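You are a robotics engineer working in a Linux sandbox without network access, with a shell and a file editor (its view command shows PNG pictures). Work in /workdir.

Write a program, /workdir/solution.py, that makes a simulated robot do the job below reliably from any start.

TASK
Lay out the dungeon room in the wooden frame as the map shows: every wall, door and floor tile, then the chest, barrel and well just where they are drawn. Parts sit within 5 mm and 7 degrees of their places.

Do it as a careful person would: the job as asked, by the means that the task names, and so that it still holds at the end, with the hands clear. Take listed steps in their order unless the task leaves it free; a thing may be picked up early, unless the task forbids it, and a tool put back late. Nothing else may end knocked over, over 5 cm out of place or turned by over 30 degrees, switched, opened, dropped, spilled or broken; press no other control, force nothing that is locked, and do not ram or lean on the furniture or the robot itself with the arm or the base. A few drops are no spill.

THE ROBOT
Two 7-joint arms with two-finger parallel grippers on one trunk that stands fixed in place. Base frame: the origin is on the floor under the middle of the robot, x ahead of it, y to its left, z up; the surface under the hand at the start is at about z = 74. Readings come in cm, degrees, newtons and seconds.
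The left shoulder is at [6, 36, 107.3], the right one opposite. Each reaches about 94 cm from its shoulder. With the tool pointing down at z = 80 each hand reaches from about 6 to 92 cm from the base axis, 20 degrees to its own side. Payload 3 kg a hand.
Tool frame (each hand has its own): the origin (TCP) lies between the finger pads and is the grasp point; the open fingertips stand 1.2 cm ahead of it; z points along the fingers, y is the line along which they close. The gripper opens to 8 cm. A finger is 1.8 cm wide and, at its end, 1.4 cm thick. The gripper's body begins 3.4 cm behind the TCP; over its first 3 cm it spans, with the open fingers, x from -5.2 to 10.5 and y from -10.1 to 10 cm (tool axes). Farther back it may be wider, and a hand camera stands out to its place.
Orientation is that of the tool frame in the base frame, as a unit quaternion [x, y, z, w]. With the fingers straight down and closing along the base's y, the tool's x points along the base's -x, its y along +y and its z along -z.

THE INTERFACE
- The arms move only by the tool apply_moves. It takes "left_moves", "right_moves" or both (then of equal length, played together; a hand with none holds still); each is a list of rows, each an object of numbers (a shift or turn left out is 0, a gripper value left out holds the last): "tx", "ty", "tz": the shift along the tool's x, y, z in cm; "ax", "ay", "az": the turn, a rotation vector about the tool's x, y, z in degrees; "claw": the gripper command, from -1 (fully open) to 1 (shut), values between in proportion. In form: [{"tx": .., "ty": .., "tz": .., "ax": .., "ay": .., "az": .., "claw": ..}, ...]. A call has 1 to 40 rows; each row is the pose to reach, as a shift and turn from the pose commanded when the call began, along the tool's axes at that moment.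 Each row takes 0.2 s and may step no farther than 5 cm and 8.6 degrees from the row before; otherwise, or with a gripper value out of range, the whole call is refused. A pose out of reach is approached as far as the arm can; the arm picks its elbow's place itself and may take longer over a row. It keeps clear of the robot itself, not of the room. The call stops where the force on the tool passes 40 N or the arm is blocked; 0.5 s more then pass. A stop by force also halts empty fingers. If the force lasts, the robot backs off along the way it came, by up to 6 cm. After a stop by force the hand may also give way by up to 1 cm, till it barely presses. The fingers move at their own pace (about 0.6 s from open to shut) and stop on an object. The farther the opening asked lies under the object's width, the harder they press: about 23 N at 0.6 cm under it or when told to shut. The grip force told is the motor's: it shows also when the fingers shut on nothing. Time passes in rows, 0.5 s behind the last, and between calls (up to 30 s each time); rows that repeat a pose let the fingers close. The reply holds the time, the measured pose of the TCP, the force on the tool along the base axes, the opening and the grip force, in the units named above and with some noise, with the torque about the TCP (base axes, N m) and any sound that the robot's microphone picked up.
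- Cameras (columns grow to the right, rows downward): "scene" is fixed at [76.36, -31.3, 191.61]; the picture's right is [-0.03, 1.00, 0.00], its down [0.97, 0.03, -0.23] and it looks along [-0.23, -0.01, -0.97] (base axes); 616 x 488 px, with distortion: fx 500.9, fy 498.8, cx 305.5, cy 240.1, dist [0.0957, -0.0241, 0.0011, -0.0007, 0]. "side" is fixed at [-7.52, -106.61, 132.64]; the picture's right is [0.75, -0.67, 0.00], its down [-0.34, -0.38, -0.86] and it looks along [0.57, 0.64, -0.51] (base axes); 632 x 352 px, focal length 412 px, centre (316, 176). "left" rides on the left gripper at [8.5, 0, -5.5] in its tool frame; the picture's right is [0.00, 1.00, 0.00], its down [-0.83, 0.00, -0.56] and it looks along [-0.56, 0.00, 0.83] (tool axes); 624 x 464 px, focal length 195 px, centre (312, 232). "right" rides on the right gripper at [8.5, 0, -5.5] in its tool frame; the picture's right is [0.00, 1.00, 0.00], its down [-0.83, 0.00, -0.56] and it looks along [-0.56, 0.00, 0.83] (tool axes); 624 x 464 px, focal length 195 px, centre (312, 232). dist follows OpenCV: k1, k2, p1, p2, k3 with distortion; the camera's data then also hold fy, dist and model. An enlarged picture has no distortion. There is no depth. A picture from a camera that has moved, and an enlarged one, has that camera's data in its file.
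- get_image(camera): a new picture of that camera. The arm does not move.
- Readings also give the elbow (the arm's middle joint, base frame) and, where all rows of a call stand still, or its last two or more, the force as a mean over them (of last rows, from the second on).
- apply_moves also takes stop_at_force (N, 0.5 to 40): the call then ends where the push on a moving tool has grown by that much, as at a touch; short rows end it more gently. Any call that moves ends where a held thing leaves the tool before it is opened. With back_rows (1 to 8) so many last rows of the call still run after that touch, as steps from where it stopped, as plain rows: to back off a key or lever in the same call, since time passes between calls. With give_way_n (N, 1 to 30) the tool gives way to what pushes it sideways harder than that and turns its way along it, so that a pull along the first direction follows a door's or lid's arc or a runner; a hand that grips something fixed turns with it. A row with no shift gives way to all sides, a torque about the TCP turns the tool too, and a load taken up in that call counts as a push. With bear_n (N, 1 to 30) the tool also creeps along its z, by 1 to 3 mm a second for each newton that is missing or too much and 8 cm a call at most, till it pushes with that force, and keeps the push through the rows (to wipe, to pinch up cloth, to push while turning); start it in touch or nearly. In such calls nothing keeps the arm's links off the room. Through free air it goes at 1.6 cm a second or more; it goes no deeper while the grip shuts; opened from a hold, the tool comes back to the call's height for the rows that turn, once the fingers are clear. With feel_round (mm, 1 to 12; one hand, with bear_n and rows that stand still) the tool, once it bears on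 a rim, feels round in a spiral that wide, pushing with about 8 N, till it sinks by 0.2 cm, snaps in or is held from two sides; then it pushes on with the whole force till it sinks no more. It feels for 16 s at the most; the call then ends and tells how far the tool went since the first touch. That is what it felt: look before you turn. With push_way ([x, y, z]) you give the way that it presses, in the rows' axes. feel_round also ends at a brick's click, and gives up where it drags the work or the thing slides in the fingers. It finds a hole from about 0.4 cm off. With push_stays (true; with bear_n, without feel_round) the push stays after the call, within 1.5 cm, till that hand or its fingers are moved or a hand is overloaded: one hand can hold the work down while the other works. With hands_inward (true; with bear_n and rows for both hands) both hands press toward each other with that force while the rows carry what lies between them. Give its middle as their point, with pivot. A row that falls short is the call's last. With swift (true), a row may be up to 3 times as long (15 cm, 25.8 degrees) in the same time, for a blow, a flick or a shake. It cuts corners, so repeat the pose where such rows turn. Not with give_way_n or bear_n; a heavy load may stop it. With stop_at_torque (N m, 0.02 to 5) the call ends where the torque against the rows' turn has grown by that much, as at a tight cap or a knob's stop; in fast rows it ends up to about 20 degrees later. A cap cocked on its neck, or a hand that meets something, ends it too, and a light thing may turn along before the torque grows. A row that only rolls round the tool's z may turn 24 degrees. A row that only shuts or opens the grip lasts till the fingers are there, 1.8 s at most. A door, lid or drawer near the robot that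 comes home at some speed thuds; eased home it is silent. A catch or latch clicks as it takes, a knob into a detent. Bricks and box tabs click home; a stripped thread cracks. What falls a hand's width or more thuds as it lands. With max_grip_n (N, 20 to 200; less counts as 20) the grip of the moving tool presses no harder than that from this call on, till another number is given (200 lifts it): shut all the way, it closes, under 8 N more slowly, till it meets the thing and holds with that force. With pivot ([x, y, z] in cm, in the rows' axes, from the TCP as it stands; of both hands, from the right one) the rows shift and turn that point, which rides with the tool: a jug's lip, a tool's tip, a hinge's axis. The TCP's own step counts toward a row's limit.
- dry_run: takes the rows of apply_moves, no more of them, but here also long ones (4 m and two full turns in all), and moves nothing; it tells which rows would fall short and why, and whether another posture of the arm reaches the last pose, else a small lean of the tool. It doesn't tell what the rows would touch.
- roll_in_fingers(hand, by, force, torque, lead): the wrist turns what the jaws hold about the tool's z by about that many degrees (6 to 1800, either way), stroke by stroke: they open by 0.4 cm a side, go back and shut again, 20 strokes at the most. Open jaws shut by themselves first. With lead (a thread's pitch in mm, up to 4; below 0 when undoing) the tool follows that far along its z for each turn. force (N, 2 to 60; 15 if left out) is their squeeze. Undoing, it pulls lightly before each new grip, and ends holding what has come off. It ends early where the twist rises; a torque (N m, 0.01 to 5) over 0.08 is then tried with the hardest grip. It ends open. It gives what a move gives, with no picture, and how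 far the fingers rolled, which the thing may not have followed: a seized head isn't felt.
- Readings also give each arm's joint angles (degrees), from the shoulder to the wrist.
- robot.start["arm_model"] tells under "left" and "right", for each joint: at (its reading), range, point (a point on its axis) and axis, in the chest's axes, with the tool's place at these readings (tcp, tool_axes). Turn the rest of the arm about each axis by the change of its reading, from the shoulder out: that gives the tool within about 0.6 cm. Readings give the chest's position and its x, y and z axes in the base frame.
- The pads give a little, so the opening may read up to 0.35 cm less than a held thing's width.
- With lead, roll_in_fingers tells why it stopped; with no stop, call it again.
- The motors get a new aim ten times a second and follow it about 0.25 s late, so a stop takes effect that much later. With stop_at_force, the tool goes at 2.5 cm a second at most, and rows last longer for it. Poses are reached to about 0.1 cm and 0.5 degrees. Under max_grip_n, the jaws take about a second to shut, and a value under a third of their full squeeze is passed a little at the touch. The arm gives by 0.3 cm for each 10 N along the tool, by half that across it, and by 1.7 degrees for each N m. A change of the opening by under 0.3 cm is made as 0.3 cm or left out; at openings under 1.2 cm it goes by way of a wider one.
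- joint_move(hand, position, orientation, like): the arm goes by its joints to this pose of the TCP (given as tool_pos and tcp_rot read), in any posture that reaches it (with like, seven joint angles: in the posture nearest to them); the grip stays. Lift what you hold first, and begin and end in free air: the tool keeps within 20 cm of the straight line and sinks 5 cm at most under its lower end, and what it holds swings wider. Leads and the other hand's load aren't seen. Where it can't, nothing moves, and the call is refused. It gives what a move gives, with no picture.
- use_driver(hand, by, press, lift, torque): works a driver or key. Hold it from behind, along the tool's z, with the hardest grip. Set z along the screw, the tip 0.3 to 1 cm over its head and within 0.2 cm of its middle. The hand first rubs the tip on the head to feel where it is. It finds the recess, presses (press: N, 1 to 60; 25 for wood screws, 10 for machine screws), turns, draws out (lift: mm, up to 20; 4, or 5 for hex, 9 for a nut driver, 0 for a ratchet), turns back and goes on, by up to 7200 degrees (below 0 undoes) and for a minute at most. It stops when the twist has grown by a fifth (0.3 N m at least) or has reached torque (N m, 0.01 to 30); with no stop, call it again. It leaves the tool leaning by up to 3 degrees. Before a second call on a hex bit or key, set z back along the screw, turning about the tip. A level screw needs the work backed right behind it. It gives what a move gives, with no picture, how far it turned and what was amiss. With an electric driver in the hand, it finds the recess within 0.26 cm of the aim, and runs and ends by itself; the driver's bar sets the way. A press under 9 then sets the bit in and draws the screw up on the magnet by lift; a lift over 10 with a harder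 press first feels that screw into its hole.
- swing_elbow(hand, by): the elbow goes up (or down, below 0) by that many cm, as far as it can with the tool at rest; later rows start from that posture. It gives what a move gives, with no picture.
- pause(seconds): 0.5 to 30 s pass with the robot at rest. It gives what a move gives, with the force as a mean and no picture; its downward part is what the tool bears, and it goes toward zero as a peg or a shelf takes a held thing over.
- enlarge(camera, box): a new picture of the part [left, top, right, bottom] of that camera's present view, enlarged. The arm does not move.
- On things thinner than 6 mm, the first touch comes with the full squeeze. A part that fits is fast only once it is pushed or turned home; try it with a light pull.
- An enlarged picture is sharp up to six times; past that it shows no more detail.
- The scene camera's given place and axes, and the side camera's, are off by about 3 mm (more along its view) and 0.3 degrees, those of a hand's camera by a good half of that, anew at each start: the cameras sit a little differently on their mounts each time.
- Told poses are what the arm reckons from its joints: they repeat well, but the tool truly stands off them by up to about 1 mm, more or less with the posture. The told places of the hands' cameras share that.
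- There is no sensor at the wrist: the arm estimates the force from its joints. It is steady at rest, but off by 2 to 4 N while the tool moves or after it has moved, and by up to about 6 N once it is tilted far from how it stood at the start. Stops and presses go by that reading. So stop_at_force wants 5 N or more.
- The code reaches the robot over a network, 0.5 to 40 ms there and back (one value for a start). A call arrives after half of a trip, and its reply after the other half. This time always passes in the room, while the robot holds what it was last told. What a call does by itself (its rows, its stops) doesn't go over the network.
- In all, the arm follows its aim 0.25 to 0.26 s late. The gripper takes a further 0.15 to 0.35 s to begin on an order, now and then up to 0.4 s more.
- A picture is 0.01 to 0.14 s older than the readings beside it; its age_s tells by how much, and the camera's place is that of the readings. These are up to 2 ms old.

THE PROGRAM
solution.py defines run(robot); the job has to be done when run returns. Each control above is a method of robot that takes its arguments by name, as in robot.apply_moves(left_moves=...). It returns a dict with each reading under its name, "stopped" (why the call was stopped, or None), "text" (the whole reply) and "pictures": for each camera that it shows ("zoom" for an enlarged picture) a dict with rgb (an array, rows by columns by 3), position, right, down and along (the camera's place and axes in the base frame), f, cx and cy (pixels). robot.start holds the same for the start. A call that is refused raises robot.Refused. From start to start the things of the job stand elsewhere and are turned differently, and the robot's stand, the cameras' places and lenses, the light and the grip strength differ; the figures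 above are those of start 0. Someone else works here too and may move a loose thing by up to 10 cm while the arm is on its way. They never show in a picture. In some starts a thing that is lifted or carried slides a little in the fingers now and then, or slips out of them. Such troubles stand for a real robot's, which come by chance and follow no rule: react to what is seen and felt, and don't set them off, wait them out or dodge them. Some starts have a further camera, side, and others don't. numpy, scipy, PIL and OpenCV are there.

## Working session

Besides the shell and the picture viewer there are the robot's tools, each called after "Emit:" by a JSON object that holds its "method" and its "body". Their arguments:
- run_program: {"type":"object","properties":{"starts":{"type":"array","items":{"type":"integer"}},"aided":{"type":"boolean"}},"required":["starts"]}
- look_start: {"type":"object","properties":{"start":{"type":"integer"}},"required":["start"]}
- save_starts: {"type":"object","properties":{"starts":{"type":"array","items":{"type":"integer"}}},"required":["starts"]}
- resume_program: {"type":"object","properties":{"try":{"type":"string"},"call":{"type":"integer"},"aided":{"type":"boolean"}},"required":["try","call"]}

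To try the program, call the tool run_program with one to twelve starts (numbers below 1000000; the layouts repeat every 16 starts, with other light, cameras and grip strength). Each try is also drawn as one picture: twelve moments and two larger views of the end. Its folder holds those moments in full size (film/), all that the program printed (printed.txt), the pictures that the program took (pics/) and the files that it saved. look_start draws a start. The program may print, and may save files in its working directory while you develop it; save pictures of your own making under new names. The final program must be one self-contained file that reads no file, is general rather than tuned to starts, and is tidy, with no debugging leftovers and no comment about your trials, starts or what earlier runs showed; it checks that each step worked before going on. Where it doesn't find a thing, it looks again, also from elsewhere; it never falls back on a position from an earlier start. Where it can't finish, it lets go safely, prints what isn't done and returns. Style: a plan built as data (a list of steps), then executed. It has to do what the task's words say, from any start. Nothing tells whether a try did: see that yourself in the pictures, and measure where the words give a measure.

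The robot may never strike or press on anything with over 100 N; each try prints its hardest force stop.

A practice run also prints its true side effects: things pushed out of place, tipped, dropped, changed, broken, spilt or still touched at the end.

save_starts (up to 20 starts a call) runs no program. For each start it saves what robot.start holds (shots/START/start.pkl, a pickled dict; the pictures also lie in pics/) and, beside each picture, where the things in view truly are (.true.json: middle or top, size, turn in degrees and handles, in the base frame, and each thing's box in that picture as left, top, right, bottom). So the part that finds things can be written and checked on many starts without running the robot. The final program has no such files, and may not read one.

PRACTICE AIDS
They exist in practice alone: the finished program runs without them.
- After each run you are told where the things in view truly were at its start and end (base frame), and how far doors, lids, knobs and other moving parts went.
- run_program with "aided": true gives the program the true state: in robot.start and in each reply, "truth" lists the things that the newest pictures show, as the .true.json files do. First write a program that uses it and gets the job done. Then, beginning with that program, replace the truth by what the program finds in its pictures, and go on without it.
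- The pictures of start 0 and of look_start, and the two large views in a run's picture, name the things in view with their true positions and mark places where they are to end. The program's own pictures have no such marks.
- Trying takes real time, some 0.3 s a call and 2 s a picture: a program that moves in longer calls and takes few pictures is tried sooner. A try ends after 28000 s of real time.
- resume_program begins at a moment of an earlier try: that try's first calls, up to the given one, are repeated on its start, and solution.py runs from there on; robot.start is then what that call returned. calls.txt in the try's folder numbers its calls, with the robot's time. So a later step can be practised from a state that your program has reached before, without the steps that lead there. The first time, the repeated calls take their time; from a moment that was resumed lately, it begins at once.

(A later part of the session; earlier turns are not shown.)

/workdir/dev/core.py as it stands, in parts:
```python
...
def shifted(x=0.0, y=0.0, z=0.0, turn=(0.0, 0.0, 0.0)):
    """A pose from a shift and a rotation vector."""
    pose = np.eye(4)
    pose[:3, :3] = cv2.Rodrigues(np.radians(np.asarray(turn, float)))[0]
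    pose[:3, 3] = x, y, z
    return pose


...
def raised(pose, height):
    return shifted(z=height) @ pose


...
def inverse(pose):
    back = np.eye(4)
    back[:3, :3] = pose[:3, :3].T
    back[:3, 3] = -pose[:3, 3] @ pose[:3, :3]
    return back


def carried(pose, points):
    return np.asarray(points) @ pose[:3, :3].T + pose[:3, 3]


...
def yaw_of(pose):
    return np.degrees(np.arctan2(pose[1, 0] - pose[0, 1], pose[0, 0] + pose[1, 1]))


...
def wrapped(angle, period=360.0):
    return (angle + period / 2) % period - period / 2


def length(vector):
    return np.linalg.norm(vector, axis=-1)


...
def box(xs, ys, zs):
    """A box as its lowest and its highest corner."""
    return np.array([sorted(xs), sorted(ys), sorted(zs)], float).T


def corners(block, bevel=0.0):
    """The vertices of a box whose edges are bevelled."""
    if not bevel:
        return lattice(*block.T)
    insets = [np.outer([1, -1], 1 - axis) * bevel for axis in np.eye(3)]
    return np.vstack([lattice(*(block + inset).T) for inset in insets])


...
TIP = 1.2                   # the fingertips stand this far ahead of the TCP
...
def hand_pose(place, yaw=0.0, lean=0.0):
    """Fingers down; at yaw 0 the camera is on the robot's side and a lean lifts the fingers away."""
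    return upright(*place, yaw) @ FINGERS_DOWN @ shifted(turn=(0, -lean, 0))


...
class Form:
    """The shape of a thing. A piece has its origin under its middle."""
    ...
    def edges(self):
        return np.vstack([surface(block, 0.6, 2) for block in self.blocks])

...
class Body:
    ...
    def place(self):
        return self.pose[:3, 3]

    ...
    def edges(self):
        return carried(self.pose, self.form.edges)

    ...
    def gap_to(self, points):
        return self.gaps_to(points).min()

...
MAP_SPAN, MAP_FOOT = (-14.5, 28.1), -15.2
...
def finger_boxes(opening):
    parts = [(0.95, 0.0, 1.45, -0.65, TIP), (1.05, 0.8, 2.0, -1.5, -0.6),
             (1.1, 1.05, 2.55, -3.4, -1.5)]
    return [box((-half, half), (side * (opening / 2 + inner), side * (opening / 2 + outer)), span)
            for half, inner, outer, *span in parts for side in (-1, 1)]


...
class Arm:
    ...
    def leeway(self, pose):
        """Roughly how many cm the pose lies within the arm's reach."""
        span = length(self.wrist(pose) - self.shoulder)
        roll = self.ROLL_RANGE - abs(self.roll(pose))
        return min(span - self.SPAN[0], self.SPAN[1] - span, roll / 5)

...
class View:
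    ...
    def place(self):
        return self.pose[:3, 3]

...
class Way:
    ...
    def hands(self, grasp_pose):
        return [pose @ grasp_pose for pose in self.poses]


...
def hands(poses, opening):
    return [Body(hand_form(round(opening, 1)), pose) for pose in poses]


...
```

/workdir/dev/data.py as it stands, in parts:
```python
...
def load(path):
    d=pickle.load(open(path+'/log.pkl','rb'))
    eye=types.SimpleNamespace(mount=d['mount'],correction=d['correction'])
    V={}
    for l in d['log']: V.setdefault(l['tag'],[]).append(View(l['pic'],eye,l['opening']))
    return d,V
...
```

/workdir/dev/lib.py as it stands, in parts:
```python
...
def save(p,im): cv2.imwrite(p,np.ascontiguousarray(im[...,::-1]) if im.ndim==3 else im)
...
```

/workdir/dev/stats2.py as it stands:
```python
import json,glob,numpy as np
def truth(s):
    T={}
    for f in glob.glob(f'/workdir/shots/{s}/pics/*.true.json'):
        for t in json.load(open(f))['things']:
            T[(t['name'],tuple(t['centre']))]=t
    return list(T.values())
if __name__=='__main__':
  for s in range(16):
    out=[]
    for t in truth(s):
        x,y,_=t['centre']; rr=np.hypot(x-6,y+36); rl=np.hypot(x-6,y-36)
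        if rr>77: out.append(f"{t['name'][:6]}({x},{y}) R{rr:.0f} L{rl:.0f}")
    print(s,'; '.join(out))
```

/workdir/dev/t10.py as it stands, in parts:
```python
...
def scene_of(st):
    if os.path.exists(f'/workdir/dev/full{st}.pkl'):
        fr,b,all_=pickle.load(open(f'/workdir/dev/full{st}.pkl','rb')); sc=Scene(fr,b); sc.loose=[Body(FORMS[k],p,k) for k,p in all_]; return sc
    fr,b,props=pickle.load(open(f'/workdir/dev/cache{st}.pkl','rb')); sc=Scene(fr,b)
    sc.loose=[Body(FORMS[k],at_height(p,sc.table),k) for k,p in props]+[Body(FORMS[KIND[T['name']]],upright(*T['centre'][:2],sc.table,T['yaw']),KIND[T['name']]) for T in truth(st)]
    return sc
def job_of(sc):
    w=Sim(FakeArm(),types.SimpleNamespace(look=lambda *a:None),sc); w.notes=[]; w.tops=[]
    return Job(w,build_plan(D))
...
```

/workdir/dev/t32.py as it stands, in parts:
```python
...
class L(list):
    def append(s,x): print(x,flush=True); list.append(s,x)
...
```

```bash
cd /workdir && for s in 1 4 7 10 5 3; do echo "== $s"; awk '/STEP/{p=($0 ~ /corner/)} p' runs/016_start$s/log.txt | grep -E "STEP|seat|MOVE" | sed -e 's/ j \[.*//' -e 's/^\[[0-9]* p[0-9]*\]//' -e 's/MOVE.*-> /MV /' | cut -c1-110; done
```

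```text
== 1
 STEP #17 the corner at (7.6, -7.6)
  MV (73.9,-44.6,75.1 y180 t0) [ 0. -0. 90.] w1.06 c0.0 s0,0 way0.3 
   seat False [-0.08  0.01  0.8   0.06 -0.55  0.23] [-0.2, 0.8, 2.4]
   seat False [-0.19  0.04  0.62 -0.47 -0.09 -0.2 ] [-1.3, -0.1, 0.6]
   seat False [ 0.1  -0.21  0.79 -0.56 -0.4  -0.11] [0.1, -1.7, 1.1]
   seat False [ 0.01 -0.1   0.81 -0.62 -0.57  0.01] [-1.2, -0.9, 2.8]
 STEP #20 the corner at (7.6, -7.6)
  MV (73.9,-44.6,75.1 y180 t0) [-0. -0. -0.] w1.06 c0.0 s0,0 way0.0 
   seat True [-0.02 -0.02 -0.01  0.   -1.08  0.02] [0.2, 0.1, 3.0]
 STEP #21 the door corner at (7.6, 7.6)
  MV (73.9,-29.4,75.1 y-90 t0) [  0.   0. 180.] w1.06 c0.0 s0,0 way0.0 
   seat True [ 0.01  0.01  0.01 -0.17 -0.18  0.22] [-0.5, 1.8, 3.8]
 STEP #22 the corner at (-7.6, -7.6)
  MV (58.7,-44.6,75.1 y90 t0) [-0. -0. -0.] w1.06 c0.0 s0,0 way0.0 
   seat False [-0.06 -0.05  0.92 -0.43 -0.21 -0.26] [-0.9, -1.2, 2.6]
   seat True [-0.1   0.16  0.03  0.16  0.3   0.22] [0.0, -1.3, 3.9]
 STEP #23 the corner at (-7.6, 7.6)
  MV (58.7,-29.4,75.1 y-0 t0) [ -0. -15.  -0.] w1.06 c0.0 s0,0 way0.0 
   seat False [-0.06  0.01  0.8  -0.33  0.16  0.15] [-0.4, 1.3, 1.7]
   seat True [-0.07  0.06  0.01 -0.28 -0.7  -0.33] [-0.1, -0.2, 2.4]
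== 4
 STEP #23 the corner at (7.6, -7.6)
  MV (68.6,-44.6,74.9 y180 t0) [ 0. -0. 90.] w1.06 c0.0 s0,0 way0.0 
   seat False [ 0.02  0.03  0.82 -0.01 -0.34  0.06] [-0.3, -0.1, 0.6]
   seat False [-0.12  0.04  0.73 -0.68 -0.33  0.05] [-0.4, -1.2, -0.3]
   seat False [ 0.04 -0.12  0.71  0.44 -0.31  0.09] [0.1, -0.3, 0.8]
   seat False [-0.1  -0.13  0.57 -0.96 -0.63  0.1 ] [1.6, -0.8, 2.3]
 STEP #26 the corner at (7.6, -7.6)
  MV (68.6,-44.6,74.9 y180 t0) [ -0.   0. -90.] w1.06 c0.0 s0,0 way0.0 
   seat False [-0.05 -0.06  0.73 -0.92 -0.19 -0.07] [1.0, -0.7, -1.5]
   seat True [-0.11  0.01 -0.01 -0.25 -0.04 -0.09] [0.3, 0.1, 1.3]
 STEP #27 the door corner at (7.6, 7.6)
  MV (68.6,-29.4,74.9 y-90 t0) [-0. -0. -0.] w1.06 c0.0 s0,0 way0.0 
   seat False [-0.05 -0.27  0.81 -2.31  0.12 -0.28] [0.9, 1.6, 0.2]
   seat True [-0.04  0.22  0.02  0.07 -0.38  0.25] [1.2, 1.0, 2.4]
 STEP #28 the corner at (-7.6, -7.6)
  MV (53.4,-44.6,74.9 y90 t0) [ 0. -0. 90.] w1.06 c0.0 s0,0 way0.0 
   seat True [ 0.07  0.   -0.04  0.16  0.14  0.19] [-0.4, 0.5, -0.1]
 STEP #29 the corner at (-7.6, 7.6)
  MV (53.5,-29.4,74.9 y-0 t0) [-0. -0. -0.] w1.06 c0.0 s0,0 way0.0 
   seat False [ 0.07  0.01  0.86  0.03 -0.86 -0.17] [-1.9, 1.1, 1.0]
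   seat True [-0.06  0.12  0.06 -0.03 -0.32  0.22] [0.5, 1.4, 2.7]
== 7
 STEP #47 the corner at (7.6, -7.6)
  MV (68.7,-44.6,75.0 y180 t0) [ 0. -0. 90.] w1.06 c0.0 s0,0 way0.0 
   seat False [-0.06  0.01  0.82  0.17 -0.42 -0.16] [0.3, 1.6, -1.6]
   seat False [-0.13  0.11  0.72 -0.31 -0.41  0.41] [-0.4, 0.5, -2.6]
   seat False [ 0.05 -0.14  0.92 -0.15 -0.14 -0.34] [1.0, 0.2, -2.6]
   seat False [ 0.02 -0.02  0.88 -0.35 -0.61  0.11] [1.1, 0.9, -0.9]
 STEP #50 the corner at (7.6, -7.6)
  MV (68.7,-44.6,75.0 y180 t0) [ -0.   0. -90.] w1.06 c0.0 s0,0 way0.0 
   seat True [ 0.05  0.    0.07 -0.36 -0.09  0.26] [-1.1, 1.2, 1.6]
 STEP #51 the door corner at (7.6, 7.6)
  MV (68.8,-29.4,75.0 y-90 t0) [ -0.   0. -90.] w1.06 c0.0 s0,0 way0.0 
   seat False [-0.06  0.05  0.85 -0.6   0.22 -0.05] [0.8, 1.5, -1.0]
   seat True [-0.06  0.14  0.04  0.39 -0.16 -0.05] [-0.3, 0.2, 0.9]
 STEP #52 the corner at (-7.6, -7.6)
  MV (53.6,-44.5,75.0 y90 t0) [ -0.   0. -90.] w1.06 c0.0 s0,0 way0.0 
   seat False [ 0.03 -0.04  0.86 -0.29 -0.22  0.13] [-0.7, 0.3, -1.3]
   seat False [-0.06  0.02  0.83 -0.37 -0.49  0.01] [0.1, 0.2, -0.5]
   seat False [ 0.09 -0.11  0.9   0.04 -0.14  0.03] [0.2, 1.1, 1.2]
   seat False [ 0.07 -0.1   0.89 -0.47 -0.72  0.  ] [-1.4, 0.2, 0.9]
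 STEP #55 the corner at (-7.6, -7.6)
  MV (53.6,-44.5,75.0 y90 t0) [-0. -0. -0.] w1.06 c0.0 s0,0 way0.0 
   seat True [ 0.02 -0.01 -0.03  0.01 -0.   -0.39] [0.0, 1.5, 1.5]
 STEP #56 the corner at (-7.6, 7.6)
  MV (53.6,-29.4,75.0 y-0 t0) [-0. -0. -0.] w1.06 c0.0 s0,0 way0.0 
   seat True [ 0.01  0.11 -0.02  0.06 -0.2  -0.11] [0.1, -0.1, 1.3]
== 10
 STEP #28 the corner at (7.6, -7.6)
  MV (68.8,-44.6,75.0 y180 t0) [-0. -0. -0.] w1.06 c0.0 s0,0 way0.0 
   seat False [-0.03  0.04  0.85 -0.46 -0.63 -0.04] [-0.7, 0.5, -0.2]
   seat False [-0.11  0.01  0.86 -0.87 -0.61  0.21] [0.7, 1.1, -0.2]
   seat False [ 0.13 -0.05  0.88  0.02 -0.65 -0.22] [0.9, 0.9, 0.2]
   seat False [ 0.06 -0.1   0.87 -0.75 -0.79 -0.11] [1.3, 0.5, -2.4]
 STEP #31 the corner at (7.6, -7.6)
  MV (68.8,-44.6,75.0 y180 t0) [-0. -0. -0.] w1.06 c0.0 s0,0 way0.0 
   seat False [ 0.07 -0.02  0.78 -0.56 -0.93  0.09] [0.5, 2.0, 0.0]
   seat True [-0.06  0.1  -0.02  0.09 -0.03  0.05] [-1.0, 0.2, 1.6]
 STEP #32 the door corner at (7.6, 7.6)
  MV (68.8,-29.5,75.0 y-90 t0) [ 0. -0. 90.] w1.06 c0.0 s0,0 way0.0 
   seat False [ 0.03 -0.01  0.75 -0.31 -0.9  -0.32] [-0.4, 1.1, -1.8]
   seat False [-0.02  0.14  0.68 -0.35 -0.77  0.09] [0.3, 2.2, 0.0]
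   seat False [ 0.46  0.14  1.06 -0.41 -4.96 -0.35] [0.9, 2.3, 1.0]
   seat False [ 0.03  0.23  0.7  -0.16 -0.2   0.18] [1.3, 0.8, -0.5]
 STEP #35 the door corner at (7.6, 7.6)
  MV (68.8,-29.5,75.0 y-90 t0) [ 0. -0. 90.] w1.06 c0.0 s0,0 way0.0 
   seat False [-0.08  0.22  0.53  0.1  -0.02  0.26] [2.5, 2.9, 5.9]
 STEP #38 the door corner at (7.6, 7.6)
  MV (68.8,-29.5,75.0 y-90 t0) [-0. -0. -0.] w1.06 c0.0 s0,0 way0.0 
   seat True [-0.03  0.06 -0.01  0.22  0.1   0.08] [-1.1, 0.5, 2.0]
 STEP #39 the corner at (-7.6, -7.6)
  MV (53.6,-44.6,75.0 y90 t0) [ -0.   0. -90.] w1.06 c0.0 s0,0 way0.0 
   seat True [-0.07  0.05 -0.06 -0.21  0.39 -0.07] [1.5, 0.1, -1.7]
 STEP #40 the corner at (-7.6, 7.6)
  MV (53.7,-29.4,75.0 y-0 t0) [-0. -0. -0.] w1.06 c0.0 s0,0 way0.0 
   seat False [-0.17  0.08  0.77 -0.06  0.99 -0.33] [0.7, 2.7, -1.1]
   seat False [-0.09  0.19  0.68 -0.07  0.19  0.13] [2.2, 2.3, 0.3]
   seat False [ 0.07  0.08  0.74 -0.1   0.29 -0.05] [-1.3, 1.7, -0.8]
   seat False [ 0.02  0.03  0.74 -0.1   0.27 -0.2 ] [0.2, 4.0, 0.6]
 STEP #43 the corner at (-7.6, 7.6)
  MV (53.7,-29.4,75.0 y-0 t0) [-0. -0. -0.] w1.06 c0.0 s0,0 way0.0 
   seat True [ 0.12  0.01 -0.02  0.14 -0.26  0.1 ] [0.0, 1.1, 0.7]
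== 5
 STEP #18 the corner at (7.6, -7.6)
  MV (73.8,-44.6,75.0 y-180 t0) [ -0.  -0. -90.] w1.06 c0.0 s0,0 way0.0 
   seat True [-0.03  0.04  0.02 -0.31 -0.11 -0.07] [-2.4, -1.7, 3.6]
 STEP #19 the door corner at (7.6, 7.6)
  MV (73.8,-29.4,75.0 y-90 t0) [ -0.  15. 180.] w1.06 c0.0 s0,0 way0.0 
   seat True [ 0.01 -0.06  0.01 -0.26 -0.05 -0.42] [-2.6, 0.0, 4.5]
 STEP #20 the corner at (-7.6, -7.6)
  MV (58.6,-44.6,75.0 y90 t0) [ 0.  0. 90.] w1.06 c0.0 s0,0 way0.0 
   seat False [-0.01  0.03  0.9  -0.29 -0.27  0.14] [-1.6, -1.0, 1.1]
   seat True [-0.13  0.14 -0.02  0.18  0.37  0.1 ] [-1.7, -1.1, 1.6]
 STEP #21 the corner at (-7.6, 7.6)
  MV (58.6,-29.4,75.0 y0 t0) [ -0.   0. 180.] w1.06 c0.0 s0,0 way0.0 
   seat True [ 0.06  0.01 -0.01 -0.13 -0.18 -0.11] [-1.7, -0.8, 0.7]
== 3
 STEP #17 the corner at (7.6, -7.6)
  MV (68.7,-39.6,75.0 y180 t0) [-0. -0. -0.] w1.06 c0.0 s0,0 way0.0 
   seat False [-0.04  0.01  0.88 -0.43 -0.83 -0.43] [1.5, -0.6, 0.6]
   seat True [-0.1   0.15  0.02  0.3  -0.27 -0.03] [0.4, -0.6, 2.6]
 STEP #18 the door corner at (7.6, 7.6)
  MV (65.4,-73.1,74.1 y0 t0) [  0. -30.   0.] w1.06 c2.0 s0,0 way0.0 ASIDE
 STEP #19 the door corner at (7.6, 7.6)
  MV (68.7,-24.4,75.0 y-90 t0) [-0. -0. -0.] w1.06 c0.0 s0,0 way0.0 
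   seat False [ 0.02 -0.12  0.82 -1.94 -0.03  0.03] [2.0, 0.7, 1.0]
   seat True [-0.17  0.17 -0.01  0.03  0.19 -0.1 ] [0.6, 0.2, 0.5]
 STEP #20 the corner at (-7.6, -7.6)
  MV (53.5,-39.5,75.0 y90 t0) [ -0.   0. -90.] w1.06 c0.0 s0,0 way0.0 
   seat False [-0.04 -0.06  0.89  0.17 -0.12 -0.26] [-0.9, -1.4, 2.1]
   seat True [-0.18  0.12 -0.08 -0.19  1.08  0.24] [0.6, -0.2, 0.2]
 STEP #21 the corner at (-7.6, 7.6)
  MV (53.6,-24.3,75.0 y-0 t0) [-0. -0. -0.] w1.06 c0.0 s0,0 way0.0 
   seat False [-0.04 -0.    0.82  0.13  0.05 -0.05] [0.3, 1.5, 0.1]
   seat True [-0.09  0.1  -0.06  0.14  0.07 -0.05] [0.3, 0.3, 0.6]
```

```bash
cd /workdir && cat > dev/t37.py <<'E'
from data import *
import json,re
for st in (1,3,4,5,7,8,9,10,11):
    d=pickle.load(open(f'runs/016_start{st}/log.pkl','rb'))
    f=d['frame']
    if st==1: print(glob.glob(f'runs/016_start{st}/*'))
    print(st,' '.join(f'{k[:4]}({q[0,3]:.2f},{q[1,3]:.2f},{wrapped(yaw_of(q),90):.1f})' for k,p in d['end']['laid'][:16] for q in [inverse(f)@p]))
E
PYTHONPATH=dev python dev/t37.py
```

```text
Traceback (most recent call last):
  File "/workdir/dev/t37.py", line 1, in <module>
    from data import *
  File "/workdir/dev/data.py", line 5, in <module>
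    import lib
  File "/workdir/dev/lib.py", line 1, in <module>
    import json,cv2,numpy as np
ModuleNotFoundError: No module named 'cv2'
```

```bash
cd /workdir && python dev/t37.py; cat runs/016_start1/calls.txt | tail -5; ls shots/0 shots/0/pics; python - <<'E'
import json,glob
f=glob.glob('/workdir/shots/0/pics/*scene*.true.json')[0]
d=json.load(open(f)); print(json.dumps(d)[:1500])
E
```

```text
['runs/016_start1/log.txt', 'runs/016_start1/film', 'runs/016_start1/calls.txt', 'runs/016_start1/solution.py', 'runs/016_start1/printed.txt', 'runs/016_start1/pics', 'runs/016_start1/log.pkl', 'runs/016_start1/film.png']
1 flag(2.61,2.52,-0.1) grat(2.52,-2.56,-0.0) flag(-2.43,2.52,-0.2) flag(-2.55,-2.51,0.3) wall(7.56,-2.51,0.5) wall(7.48,2.52,-1.0) door(2.61,-7.63,-0.0) wall(-2.51,-7.58,0.2) wall(2.49,7.66,-0.4) wall(-2.49,7.62,-0.4) wall(-7.56,-2.54,0.1) door(-7.60,2.49,-0.3) corn(7.62,-7.58,0.2) door(7.60,7.53,0.4) corn(-7.70,-7.60,0.4) corn(-7.70,7.63,-0.8)
3 flag(2.64,2.48,0.2) grat(2.54,-2.54,-0.1) flag(-2.58,2.54,0.5) flag(-2.54,-2.53,-0.2) wall(7.56,-2.53,0.2) wall(7.62,2.54,0.1) door(2.55,-7.59,0.3) wall(-2.48,-7.56,-0.1) wall(2.53,7.57,-0.2) wall(-2.56,7.63,-0.1) wall(-7.64,-2.51,0.0) door(-7.54,2.55,0.2) corn(7.73,-7.73,0.1) door(7.75,7.78,-0.0) corn(-7.76,-7.68,-0.0) corn(-7.65,7.69,-0.1)
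4 flag(2.54,2.51,-0.1) grat(2.47,-2.57,-0.2) flag(-2.54,2.56,-0.0) flag(-2.44,-2.59,-0.0) wall(7.66,-2.55,0.0) wall(7.56,2.53,-0.1) door(2.68,-7.60,-0.3) wall(-2.40,-7.55,0.2) wall(2.58,7.54,0.0) wall(-2.44,7.58,-0.1) wall(-7.57,-2.58,-0.0) door(-7.57,2.65,1.1) corn(7.70,-7.64,-0.3) door(7.78,7.66,0.2) corn(-7.58,-7.50,0.0) corn(-7.55,7.68,0.7)
5 flag(2.56,2.56,-0.1) grat(2.50,-2.51,-0.1) flag(-2.48,2.51,0.2) flag(-2.49,-2.56,1.2) wall(7.56,-2.50,-0.0) wall(7.55,2.53,-0.7) door(2.61,-7.62,0.1) wall(-2.54,-7.63,0.1) wall(2.62,7.59,0.1) wall(-2.54,7.61,0.0) wall(-7.62,-2.42,0.2) door(-7.56,2.56,-0.5) corn(7.63,-7.66,0.2) door(7.53,7.52,0.3) corn(-7.71,-7.67,0.5) corn(-7.50,7.59,0.0)
7 flag(2.66,2.51,-0.1) grat(2.56,-2.63,0.1) flag(-2.50,2.56,-0.3) flag(-2.42,-2.48,-0.1) wall(7.66,-2.60,-0.6) wall(7.63,2.57,0.1) door(2.59,-7.61,0.1) wall(-2.46,-7.66,0.1) wall(2.56,7.62,0.0) wall(-2.54,7.60,-0.4) wall(-7.63,-2.45,-0.1) door(-7.61,2.63,0.2) corn(7.54,-7.70,0.2) door(7.60,7.67,-0.5) corn(-7.55,-7.56,-0.4) corn(-7.54,7.66,-0.5)
8 flag(2.38,2.58,1.7) grat(2.56,-2.50,0.0) flag(-2.40,2.52,-0.4) flag(-2.53,-2.58,-0.1) wall(7.53,-2.44,-0.2) wall(7.55,2.54,-0.8) door(2.60,-7.60,-0.4) wall(-2.54,-7.62,0.0) wall(2.55,7.66,-0.7) wall(-2.47,7.59,-0.2) wall(-7.46,-2.48,0.1) door(-7.60,2.53,0.5) corn(7.70,-7.71,0.1) door(7.53,7.59,0.6) corn(-7.55,-7.58,0.0) corn(-7.50,7.77,0.0)
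9 flag(2.62,2.50,-0.1) grat(2.57,-2.44,-0.1) flag(-2.41,2.55,-0.2) flag(-2.50,-2.48,0.2) wall(7.57,-2.52,0.0) wall(7.60,2.54,-0.0) door(2.44,-7.56,0.1) wall(-2.48,-7.58,-0.3) wall(2.59,7.54,-0.2) wall(-2.59,7.47,-0.3) wall(-7.56,-2.46,0.5) door(-7.59,2.45,-0.5) corn(7.65,-7.59,0.7) door(7.70,7.64,-0.2) corn(-7.64,-7.53,-0.1) corn(-7.60,7.56,-0.0)
10 flag(2.63,2.55,0.0) grat(2.58,-2.49,0.0) flag(-2.50,2.54,0.3) flag(-2.52,-2.50,-0.5) wall(7.59,-2.52,0.1) wall(7.53,2.52,-0.9) door(2.40,-7.63,-0.3) wall(-2.59,-7.65,0.0) wall(2.53,7.63,-0.6) wall(-2.45,7.62,-0.3) wall(-7.66,-2.55,0.2) door(-7.54,2.59,0.2) corn(7.67,-7.70,0.4) door(7.64,7.59,0.1) corn(-7.67,-7.62,-0.0) corn(-7.49,7.61,-0.1)
11 flag(2.61,2.51,0.2) grat(2.55,-2.49,0.0) flag(-2.59,2.43,1.6) flag(-2.51,-2.62,0.4) wall(7.63,-2.54,-0.6) wall(7.61,2.58,0.0) door(2.43,-7.61,-0.0) wall(-2.49,-7.55,-0.1) wall(2.43,7.59,-0.7) wall(-2.59,7.50,-0.6) wall(-7.55,-2.53,0.9) door(-7.67,2.56,0.3) corn(7.73,-7.67,-0.1) door(7.64,7.70,-0.4) corn(-7.53,-7.58,0.3) corn(-7.54,7.51,0.1)
398 702.0 s apply_moves
399 702.0 s enlarge
400 703.0 s apply_moves
401 703.1 s enlarge
402 726.2 s apply_moves
shots/0:
pics
start.pkl

shots/0/pics:
000_left.json
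000_left.png
000_left.true.json
000_right.json
000_right.png
000_right.true.json
000_scene.json
000_scene.png
000_scene.true.json
000_side.json
000_side.png
000_side.true.json
{"time_s": 0.0, "things": [{"name": "flagstone tile", "centre": [62.7, -14.5, 74.4], "size": [5.1, 5.1, 0.9], "yaw": 11.0, "tilt": 0, "foot_top_z": [74.0, 74.9], "box": [363, 289, 388, 314]}, {"name": "iron grate tile", "centre": [40.9, -48.1, 74.4], "size": [5.1, 5.1, 0.9], "yaw": 131.0, "tilt": 0, "foot_top_z": [74.0, 74.9], "box": [224, 194, 252, 222]}, {"name": "flagstone tile", "centre": [51.7, -17.5, 74.4], "size": [5.1, 5.1, 0.9], "yaw": -11.0, "tilt": 0, "foot_top_z": [74.0, 74.9], "box": [350, 243, 375, 268]}, {"name": "flagstone tile", "centre": [76.3, -63.0, 74.4], "size": [5.1, 5.1, 0.9], "yaw": 100.0, "tilt": 0, "foot_top_z": [74.0, 74.9], "box": [148, 342, 174, 368]}, {"name": "straight wall tile", "centre": [63.5, -5.9, 76.9], "size": [5.1, 5.1, 5.9], "yaw": -167.0, "tilt": 0, "foot_top_z": [74.0, 79.9], "box": [399, 294, 425, 319]}, {"name": "double door corner tile", "centre": [50.8, -55.4, 76.9], "size": [5.1, 5.1, 5.9], "yaw": 133.0, "tilt": 0, "foot_top_z": [74.0, 79.9], "box": [185, 226, 220, 261]}, {"name": "blind corner tile", "centre": [38.4, -10.9, 76.9], "size": [5.1, 5.1, 5.9], "yaw": -160.0, "tilt": 0, "foot_top_z": [74.0, 79.9], "box": [376, 190, 407, 216]}, {"name": "straight wall tile", "centre": [41.7, -37.6, 76.9], "size": [5.1, 5.1, 5.9], "yaw": -90.0, "tilt": 0, "foot_top_z": [74.0, 79.9], "box": [269, 210, 287, 223]}, {"name": "straight wall tile", "centre": [47.6, 9.8, 76.9], "size": [5.1, 5.1, 5.9], "yaw": -176.0, "tilt": 0, "foot_top_z":
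```

```bash
cd /workdir && cat dev/t36.py | head -40; cat > dev/t38.py <<'E'
from t10 import *
sc=scene_of(15); j=job_of(sc); pl=j.worker.planner; arm=j.worker.arm
b=[p for p in sc.loose if p.kind=='barrel'][0]
print(b.place, sc.board.pose.round(2), [(p.kind,p.place[:2].round(1)) for p in sc.loose if length(p.place-b.place)<22])
res=[]
for yaw in range(0,360,5):
  for lean in range(-45,46,5):
    for skew in range(-36,37,3):
        op=3.2
        pose=hand_pose((0,0,0.85),yaw,lean)@shifted(turn=(skew,0,0))@shifted(z=-TIP)
        tips=carried(pose,np.vstack([corners(p) for p in finger_boxes(op)]))
        pose=raised(pose,max(0.2-tips[:,2].min(),0))
        h=shifted(*b.place)@pose
        lw=arm.leeway(h)
        if lw<-1: continue
        H=hands([h],op)[0]
        g=min(H.gap_to(sc.board.edges),sc.board.gap_to(H.edges))
        if g<-0.5: continue
        res.append((abs(skew),yaw,lean,skew,round(lw,1),round(g,1),round(H.edges[:,2].min()-sc.table,1),round(carried(pose,(0,0,TIP))[2],1)))
res.sort()
for name,f in (('all',lambda r:True),('ok',lambda r:r[4]>0 and r[5]>0.5 and r[6]>0.1)):
    print(name); print(*[tuple(map(float,r[1:])) for r in res if f(r)][:22],sep='\n')
E
timeout 500 python dev/t38.py; ls runs/016_start15/film runs/016_start15/pics | head -30
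```

```text
from data import *
ims=[]
for st,n in ((7,24),(7,122),(7,137),(11,158)):
    d,view=run_log(f'runs/016_start{st}')
    l=[l for l in d['log'] if l['tag']=='fit' and l['view']==n][0]
    v=view(n); ims+=[drawn(v,[B(l['kind'],l['was'])],1.0),np.uint8(np.dstack([v.solid,v.over_mat,v.clear*0])*255)]
    r,g,b=v.logs; m=(v.clear>0)&(v.cover(B(l['kind'],l['was']).solids)==0); print(st,n,np.percentile(v.rgb[m],(10,50,90),axis=0).round(),np.percentile((g-(r+b)/2)[m],(10,50,90)),np.percentile((g-r)[m],(10,50,90)))
lib.save('dev/o.png',lib.sheet(ims,4,.7))
[ 88.38247891 -62.6284209   74.09476312] [[ -0.01   0.5   -0.87  86.65]
 [ -1.     0.     0.01 -30.21]
 [  0.     0.87   0.5   87.55]
 [  0.     0.     0.     1.  ]] [('door corner', array([ 68.6, -62.4])), ('wall', array([ 72.2, -53.3])), ('flagstone', array([ 78.4, -62.7])), ('barrel', array([ 88.4, -62.6]))]
all
(40.0, 45.0, 3.0, -0.8, -0.4, -2.5, 1.0)
(220.0, -45.0, -3.0, -0.8, -0.4, 0.2, 1.0)
(45.0, 45.0, 6.0, -0.9, -0.2, -2.4, 1.1)
(225.0, -45.0, -6.0, -0.9, -0.2, 0.2, 1.1)
(50.0, 45.0, 9.0, -1.0, -0.1, -2.4, 1.2)
(230.0, -45.0, -9.0, -1.0, -0.1, 0.2, 1.2)
(50.0, 45.0, 12.0, -0.2, -0.2, -2.4, 1.3)
(230.0, -45.0, -12.0, -0.2, -0.3, 0.2, 1.3)
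(55.0, 35.0, 15.0, -0.3, -0.5, -0.4, 1.4)
(55.0, 40.0, 15.0, -0.3, -0.2, -1.4, 1.4)
(55.0, 45.0, 15.0, -0.3, -0.0, -2.4, 1.4)
(60.0, 30.0, 15.0, -1.0, -0.1, 0.2, 1.4)
(55.0, 40.0, 18.0, 0.4, -0.5, -1.4, 1.5)
(55.0, 45.0, 18.0, 0.4, -0.3, -2.4, 1.5)
(60.0, 30.0, 18.0, -0.2, -0.4, 0.2, 1.5)
(60.0, 35.0, 18.0, -0.2, -0.2, -0.4, 1.5)
(60.0, 40.0, 18.0, -0.3, -0.0, -1.4, 1.5)
(60.0, 45.0, 18.0, -0.5, 0.2, -2.4, 1.5)
(65.0, 20.0, 18.0, -0.7, -0.3, 0.2, 1.4)
(65.0, 25.0, 18.0, -0.8, -0.0, 0.2, 1.5)
(65.0, 30.0, 18.0, -0.9, 0.2, 0.2, 1.5)
(65.0, 35.0, 18.0, -1.0, 0.4, -0.4, 1.5)
ok
(90.0, 20.0, 33.0, 0.2, 0.6, 0.2, 2.1)
(95.0, 15.0, 33.0, 0.1, 0.6, 0.2, 2.1)
runs/016_start15/film:
00_0s.png
01_30s.png
02_50s.png
03_80s.png
04_135s.png
05_168s.png
06_222s.png
07_269s.png
08_349s.png
09_445s.png
10_540s.png
11_675s.png

runs/016_start15/pics:
000_left.json
000_left.png
000_right.json
000_right.png
000_scene.json
000_scene.png
000_side.json
000_side.png
```

```bash
cd /workdir && python - <<'E'
from PIL import Image
a=Image.open('runs/016_start15/pics/000_scene.png'); b=Image.open('runs/016_start15/pics/000_side.png')
print(a.size,b.size)
a=a.crop((90,290,330,488)).resize((840,693),Image.LANCZOS); b=b.crop((330,40,560,230)).resize((840,693),Image.LANCZOS)
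o=Image.new('RGB',(1680,693)); o.paste(a,(0,0)); o.paste(b,(840,0)); o.resize((1260,520)).save('dev/o.png')
E
grep -n "WRIST\|SPAN" src/c_arm.py | head; python - <<'E'
import pickle
d=pickle.load(open('/workdir/shots/0/start.pkl','rb'))
print(d['arm_model']['right'])
E
```

```text
(616, 488) (632, 352)
7:    SPAN = (22.0, 71.7)                 # how near to the shoulder and how far the wrist can be
8:    WRIST_BACK, WRIST_ASIDE = 20.7, 8.8
57:        back = carried(pose, (0.0, 0.0, -self.WRIST_BACK))
59:        return back + self.WRIST_ASIDE * unit(inward - pose[:3, 2] * (inward @ pose[:3, 2]))
65:        return min(span - self.SPAN[0], self.SPAN[1] - span, roll / 5)
{'at': [-0.78, -15.42, 4.82, 148.57, 1.71, 46.82, 2.66], 'range': [[-164.0, 164.0], [-99.0, 99.0], [-164.0, 164.0], [6.0, 174.0], [-164.0, 164.0], [-33.0, 179.0], [-209.0, 119.0]], 'point': [[6.0, -36.0, 0.0], [6.0, -36.0, 0.0], [-2.4, -35.89, 30.46], [5.53, -35.3, 32.65], [39.13, -33.48, 12.38], [39.13, -33.48, 12.38], [47.91, -33.08, 1.68]], 'axis': [[0.0, 0.0, 1.0], [0.0137, 0.9999, 0.0], [-0.2659, 0.0036, 0.964], [-0.0674, 0.9975, -0.0223], [0.7283, 0.0339, -0.6844], [-0.0471, 0.9989, -0.0006], [-0.0002, -0.0006, -1.0]], 'slides': [False, False, False, False, False, False, False], 'tcp': [47.91, -33.08, -8.32], 'tool_axes': [[-1.0, -0.0006, 0.0002], [-0.0006, 1.0, -0.0006], [-0.0002, -0.0006, -1.0]]}
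```

View /workdir/dev/o.png

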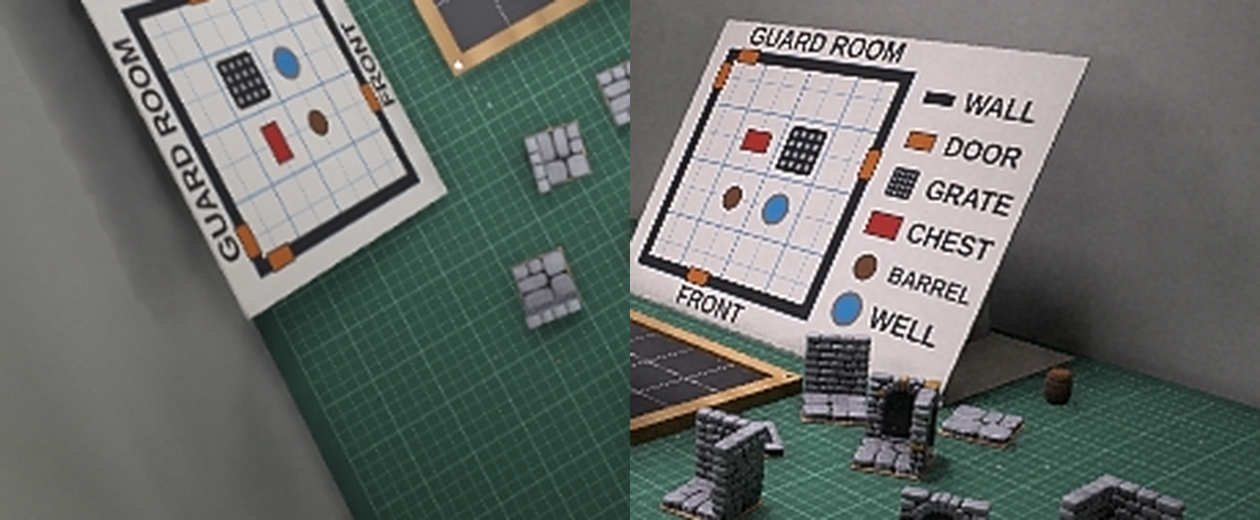

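```bash
cd /workdir && cat > dev/t38.py <<'E'
from t10 import *
sc=scene_of(15); j=job_of(sc); pl=j.worker.planner; arm=j.worker.arm
b=[p for p in sc.loose if p.kind=='barrel'][0]
thin=Body(Form([box(MAP_SPAN,(MAP_FOOT,-MAP_FOOT),(-0.6,0))]),sc.board.pose)
res={}
for skew in range(0,37,3):
 for yaw in list(range(20,112,3))+list(range(200,292,3)):
  for lean in range(0,66,4):
   for z in (0.85,1.4):
        op=3.2; s=1 if yaw<180 else -1
        pose=hand_pose((0,0,z),yaw,s*lean)@shifted(turn=(s*skew,0,0))@shifted(z=-TIP)
        tips=carried(pose,np.vstack([corners(p) for p in finger_boxes(op)]))
        pose=raised(pose,max(0.2-tips[:,2].min(),0))
        h=shifted(*b.place)@pose
        lw=arm.leeway(h)
        if not -1<lw<1.5: continue
        H=hands([h],op)[0]
        if H.edges[:,2].min()-sc.table<0.1: continue
        for name,bd in (('box',sc.board),('thin',thin)):
            g=min(H.gap_to(bd.edges),bd.gap_to(H.edges))
            k=(name,skew,s); sco=lw+g if lw>0 else 3*lw+g
            sco=min(g,0.4+2*lw)
            if sco>res.get(k,(-9,))[0]: res[k]=(sco,yaw,s*lean,z,round(lw,1),round(g,1),round(carried(pose,(0,0,TIP))[2],1))
for k in sorted(res): print(k,[round(float(x),1) for x in res[k]])
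E
timeout 550 python dev/t38.py
```

```text
('box', 0, -1) [-0.1, 215.0, -56.0, 1.4, -0.2, -0.1, 1.4]
('box', 0, 1) [-1.5, 29.0, 32.0, 1.4, -0.8, -1.5, 1.4]
('box', 3, -1) [-0.3, 218.0, -52.0, 1.4, -0.1, -0.3, 1.4]
('box', 3, 1) [-1.4, 35.0, 32.0, 1.4, -0.8, -1.4, 1.4]
('box', 6, -1) [-0.2, 221.0, -52.0, 1.4, 0.0, -0.2, 1.4]
('box', 6, 1) [-1.2, 41.0, 32.0, 1.4, -0.8, -1.1, 1.4]
('box', 9, -1) [-0.3, 224.0, -52.0, 0.8, 0.1, -0.3, 1.2]
('box', 9, 1) [-1.0, 44.0, 32.0, 1.4, -0.5, -1.0, 1.4]
('box', 12, -1) [-0.1, 230.0, -48.0, 1.4, -0.2, -0.1, 1.4]
('box', 12, 1) [-0.8, 50.0, 32.0, 1.4, -0.4, -0.8, 1.4]
('box', 15, -1) [-0.0, 233.0, -52.0, 0.8, -0.1, -0.0, 1.4]
('box', 15, 1) [-0.5, 56.0, 32.0, 1.4, -0.5, -0.5, 1.4]
('box', 18, -1) [0.0, 236.0, -52.0, 0.8, 0.1, 0.0, 1.5]
('box', 18, 1) [-0.4, 59.0, 32.0, 0.8, -0.1, -0.4, 1.5]
('box', 21, -1) [0.1, 239.0, -52.0, 0.8, 0.2, 0.1, 1.6]
('box', 21, 1) [0.0, 65.0, 32.0, 0.8, -0.1, 0.0, 1.6]
('box', 24, -1) [0.1, 242.0, -52.0, 0.8, 0.3, 0.1, 1.7]
('box', 24, 1) [0.3, 71.0, 28.0, 0.8, -0.0, 0.3, 1.7]
('box', 27, -1) [-0.2, 248.0, -48.0, 0.8, 0.1, -0.2, 1.8]
('box', 27, 1) [0.5, 74.0, 32.0, 0.8, 0.1, 0.6, 1.9]
('box', 30, -1) [-0.9, 290.0, -4.0, 0.8, -0.7, -0.8, 1.8]
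('box', 30, 1) [0.7, 80.0, 28.0, 0.8, 0.2, 0.7, 2.0]
('box', 33, -1) [-0.5, 290.0, -4.0, 0.8, -0.2, -0.5, 1.9]
('box', 33, 1) [0.6, 98.0, 12.0, 0.8, 0.1, 0.6, 2.0]
('box', 36, -1) [-0.3, 290.0, -4.0, 0.8, 0.3, -0.3, 2.1]
('box', 36, 1) [0.3, 110.0, 4.0, 0.8, 0.3, 0.3, 2.1]
('thin', 0, -1) [-0.1, 215.0, -56.0, 1.4, -0.2, -0.1, 1.4]
('thin', 0, 1) [-1.5, 29.0, 32.0, 1.4, -0.8, -1.5, 1.4]
('thin', 3, -1) [-0.3, 218.0, -52.0, 1.4, -0.1, -0.3, 1.4]
('thin', 3, 1) [-1.4, 35.0, 32.0, 1.4, -0.8, -1.4, 1.4]
('thin', 6, -1) [-0.2, 221.0, -52.0, 1.4, 0.0, -0.2, 1.4]
('thin', 6, 1) [-1.2, 41.0, 32.0, 1.4, -0.8, -1.1, 1.4]
('thin', 9, -1) [-0.3, 224.0, -52.0, 0.8, 0.1, -0.3, 1.2]
('thin', 9, 1) [-1.0, 44.0, 32.0, 1.4, -0.5, -1.0, 1.4]
('thin', 12, -1) [-0.1, 230.0, -48.0, 1.4, -0.2, -0.1, 1.4]
('thin', 12, 1) [-0.6, 50.0, 32.0, 1.4, -0.4, -0.6, 1.4]
('thin', 15, -1) [-0.0, 233.0, -52.0, 0.8, -0.1, -0.0, 1.4]
('thin', 15, 1) [-0.5, 56.0, 32.0, 1.4, -0.5, -0.4, 1.4]
('thin', 18, -1) [0.0, 236.0, -52.0, 0.8, 0.1, 0.0, 1.5]
('thin', 18, 1) [-0.4, 59.0, 32.0, 0.8, -0.1, -0.4, 1.5]
('thin', 21, -1) [0.1, 239.0, -52.0, 0.8, 0.2, 0.1, 1.6]
('thin', 21, 1) [0.0, 65.0, 32.0, 0.8, -0.1, 0.0, 1.6]
('thin', 24, -1) [0.1, 242.0, -52.0, 0.8, 0.3, 0.1, 1.7]
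('thin', 24, 1) [0.3, 71.0, 28.0, 0.8, -0.0, 0.3, 1.7]
('thin', 27, -1) [-0.2, 248.0, -48.0, 0.8, 0.1, -0.2, 1.8]
('thin', 27, 1) [0.5, 77.0, 24.0, 0.8, 0.1, 0.5, 1.9]
('thin', 30, -1) [-0.2, 278.0, -8.0, 0.8, -0.0, -0.2, 1.8]
('thin', 30, 1) [0.7, 80.0, 28.0, 0.8, 0.2, 0.8, 2.0]
('thin', 33, -1) [-0.2, 263.0, -20.0, 0.8, 1.0, -0.2, 2.1]
('thin', 33, 1) [0.6, 98.0, 12.0, 0.8, 0.1, 0.6, 2.0]
('thin', 36, -1) [-0.3, 290.0, 0.0, 0.8, 0.8, -0.3, 2.0]
('thin', 36, 1) [0.6, 110.0, 4.0, 0.8, 0.3, 0.6, 2.1]
```

```bash
cd /workdir && cat > dev/t38.py <<'E'
from t10 import *
for st,kind in ((15,'barrel'),(10,'well')):
 sc=scene_of(st); j=job_of(sc); pl=j.worker.planner; arm=j.worker.arm
 b=[p for p in sc.loose if p.kind==kind][0]; print(b.place)
 res={}
 for depth in (0,0.5,0.8):
  for skew in (0,6,12,18):
   for yaw in np.arange(0,360,2.5):
    for lean in (-52.5,-45,-37.5,-30,30):
     for sg in ((1,-1) if skew else (1,)):
        op=b.form.grasps[0].width+1.1+skew/30; s=1 if yaw<180 else -1
        pose=hand_pose((0,0,.85),yaw,lean)@shifted(z=-depth)@shifted(turn=(sg*skew,0,0))@shifted(z=-TIP)
        tips=carried(pose,np.vstack([corners(p) for p in finger_boxes(op)]))
        pose=raised(pose,max(0.2-tips[:,2].min(),0))
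        h=shifted(*b.place)@pose
        lw=arm.leeway(h)
        if not -.5<lw<1.5: continue
        H=hands([h],op)[0]
        if H.edges[:,2].min()-sc.table<0.1: continue
        bd=sc.board
        g=min(H.gap_to(bd.edges),bd.gap_to(H.edges))
        k=(depth,skew)
        sco=min(g,0.4+2*lw)
        if sco>res.get(k,(-9,))[0]: res[k]=(sco,yaw,lean,sg,round(lw,1),round(g,1),round(carried(pose,(0,0,TIP))[2],1))
 for k in sorted(res): print(k,[round(float(x),1) for x in res[k]])
E
timeout 550 python dev/t38.py
```

```text
[ 88.38247891 -62.6284209   74.09476312]
(0, 0) [-0.4, 215.0, -52.5, 1.0, -0.4, -0.3, 1.0]
(0, 6) [-0.3, 222.5, -52.5, -1.0, -0.3, -0.2, 1.2]
(0, 12) [-0.1, 230.0, -52.5, -1.0, -0.3, 0.0, 1.4]
(0, 18) [-0.1, 237.5, -52.5, -1.0, -0.2, 0.2, 1.6]
(0.5, 0) [-0.0, 215.0, -52.5, 1.0, -0.2, -0.0, 1.2]
(0.5, 6) [0.0, 222.5, -52.5, -1.0, -0.2, 0.1, 1.2]
(0.5, 12) [0.1, 227.5, -52.5, -1.0, 0.3, 0.1, 1.4]
(0.5, 18) [0.3, 235.0, -52.5, -1.0, 0.3, 0.3, 1.6]
(0.8, 0) [0.3, 215.0, -52.5, 1.0, 0.0, 0.3, 1.3]
(0.8, 6) [0.3, 222.5, -52.5, -1.0, -0.1, 0.4, 1.3]
(0.8, 12) [0.3, 227.5, -52.5, -1.0, 0.4, 0.3, 1.4]
(0.8, 18) [0.5, 235.0, -52.5, -1.0, 0.3, 0.5, 1.6]
[ 88.09530584 -64.37007905  74.1319512 ]
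(0, 0) [-0.5, 212.5, -52.5, 1.0, -0.4, -0.5, 1.0]
(0, 6) [-0.3, 220.0, -52.5, -1.0, -0.3, -0.3, 1.2]
(0, 12) [-0.1, 227.5, -52.5, -1.0, -0.3, -0.1, 1.4]
(0, 18) [-0.0, 235.0, -52.5, -1.0, -0.2, 0.2, 1.7]
(0.5, 0) [-0.1, 212.5, -52.5, 1.0, -0.2, -0.1, 1.2]
(0.5, 6) [-0.1, 220.0, -52.5, -1.0, -0.2, -0.1, 1.2]
(0.5, 12) [0.1, 227.5, -52.5, -1.0, -0.2, 0.2, 1.4]
(0.5, 18) [0.2, 235.0, -45.0, -1.0, 0.0, 0.2, 1.7]
(0.8, 0) [0.1, 212.5, -52.5, 1.0, 0.0, 0.1, 1.3]
(0.8, 6) [0.2, 220.0, -52.5, -1.0, -0.0, 0.2, 1.3]
(0.8, 12) [0.2, 227.5, -52.5, -1.0, -0.1, 0.4, 1.4]
(0.8, 18) [0.4, 235.0, -45.0, -1.0, 0.1, 0.4, 1.7]
```

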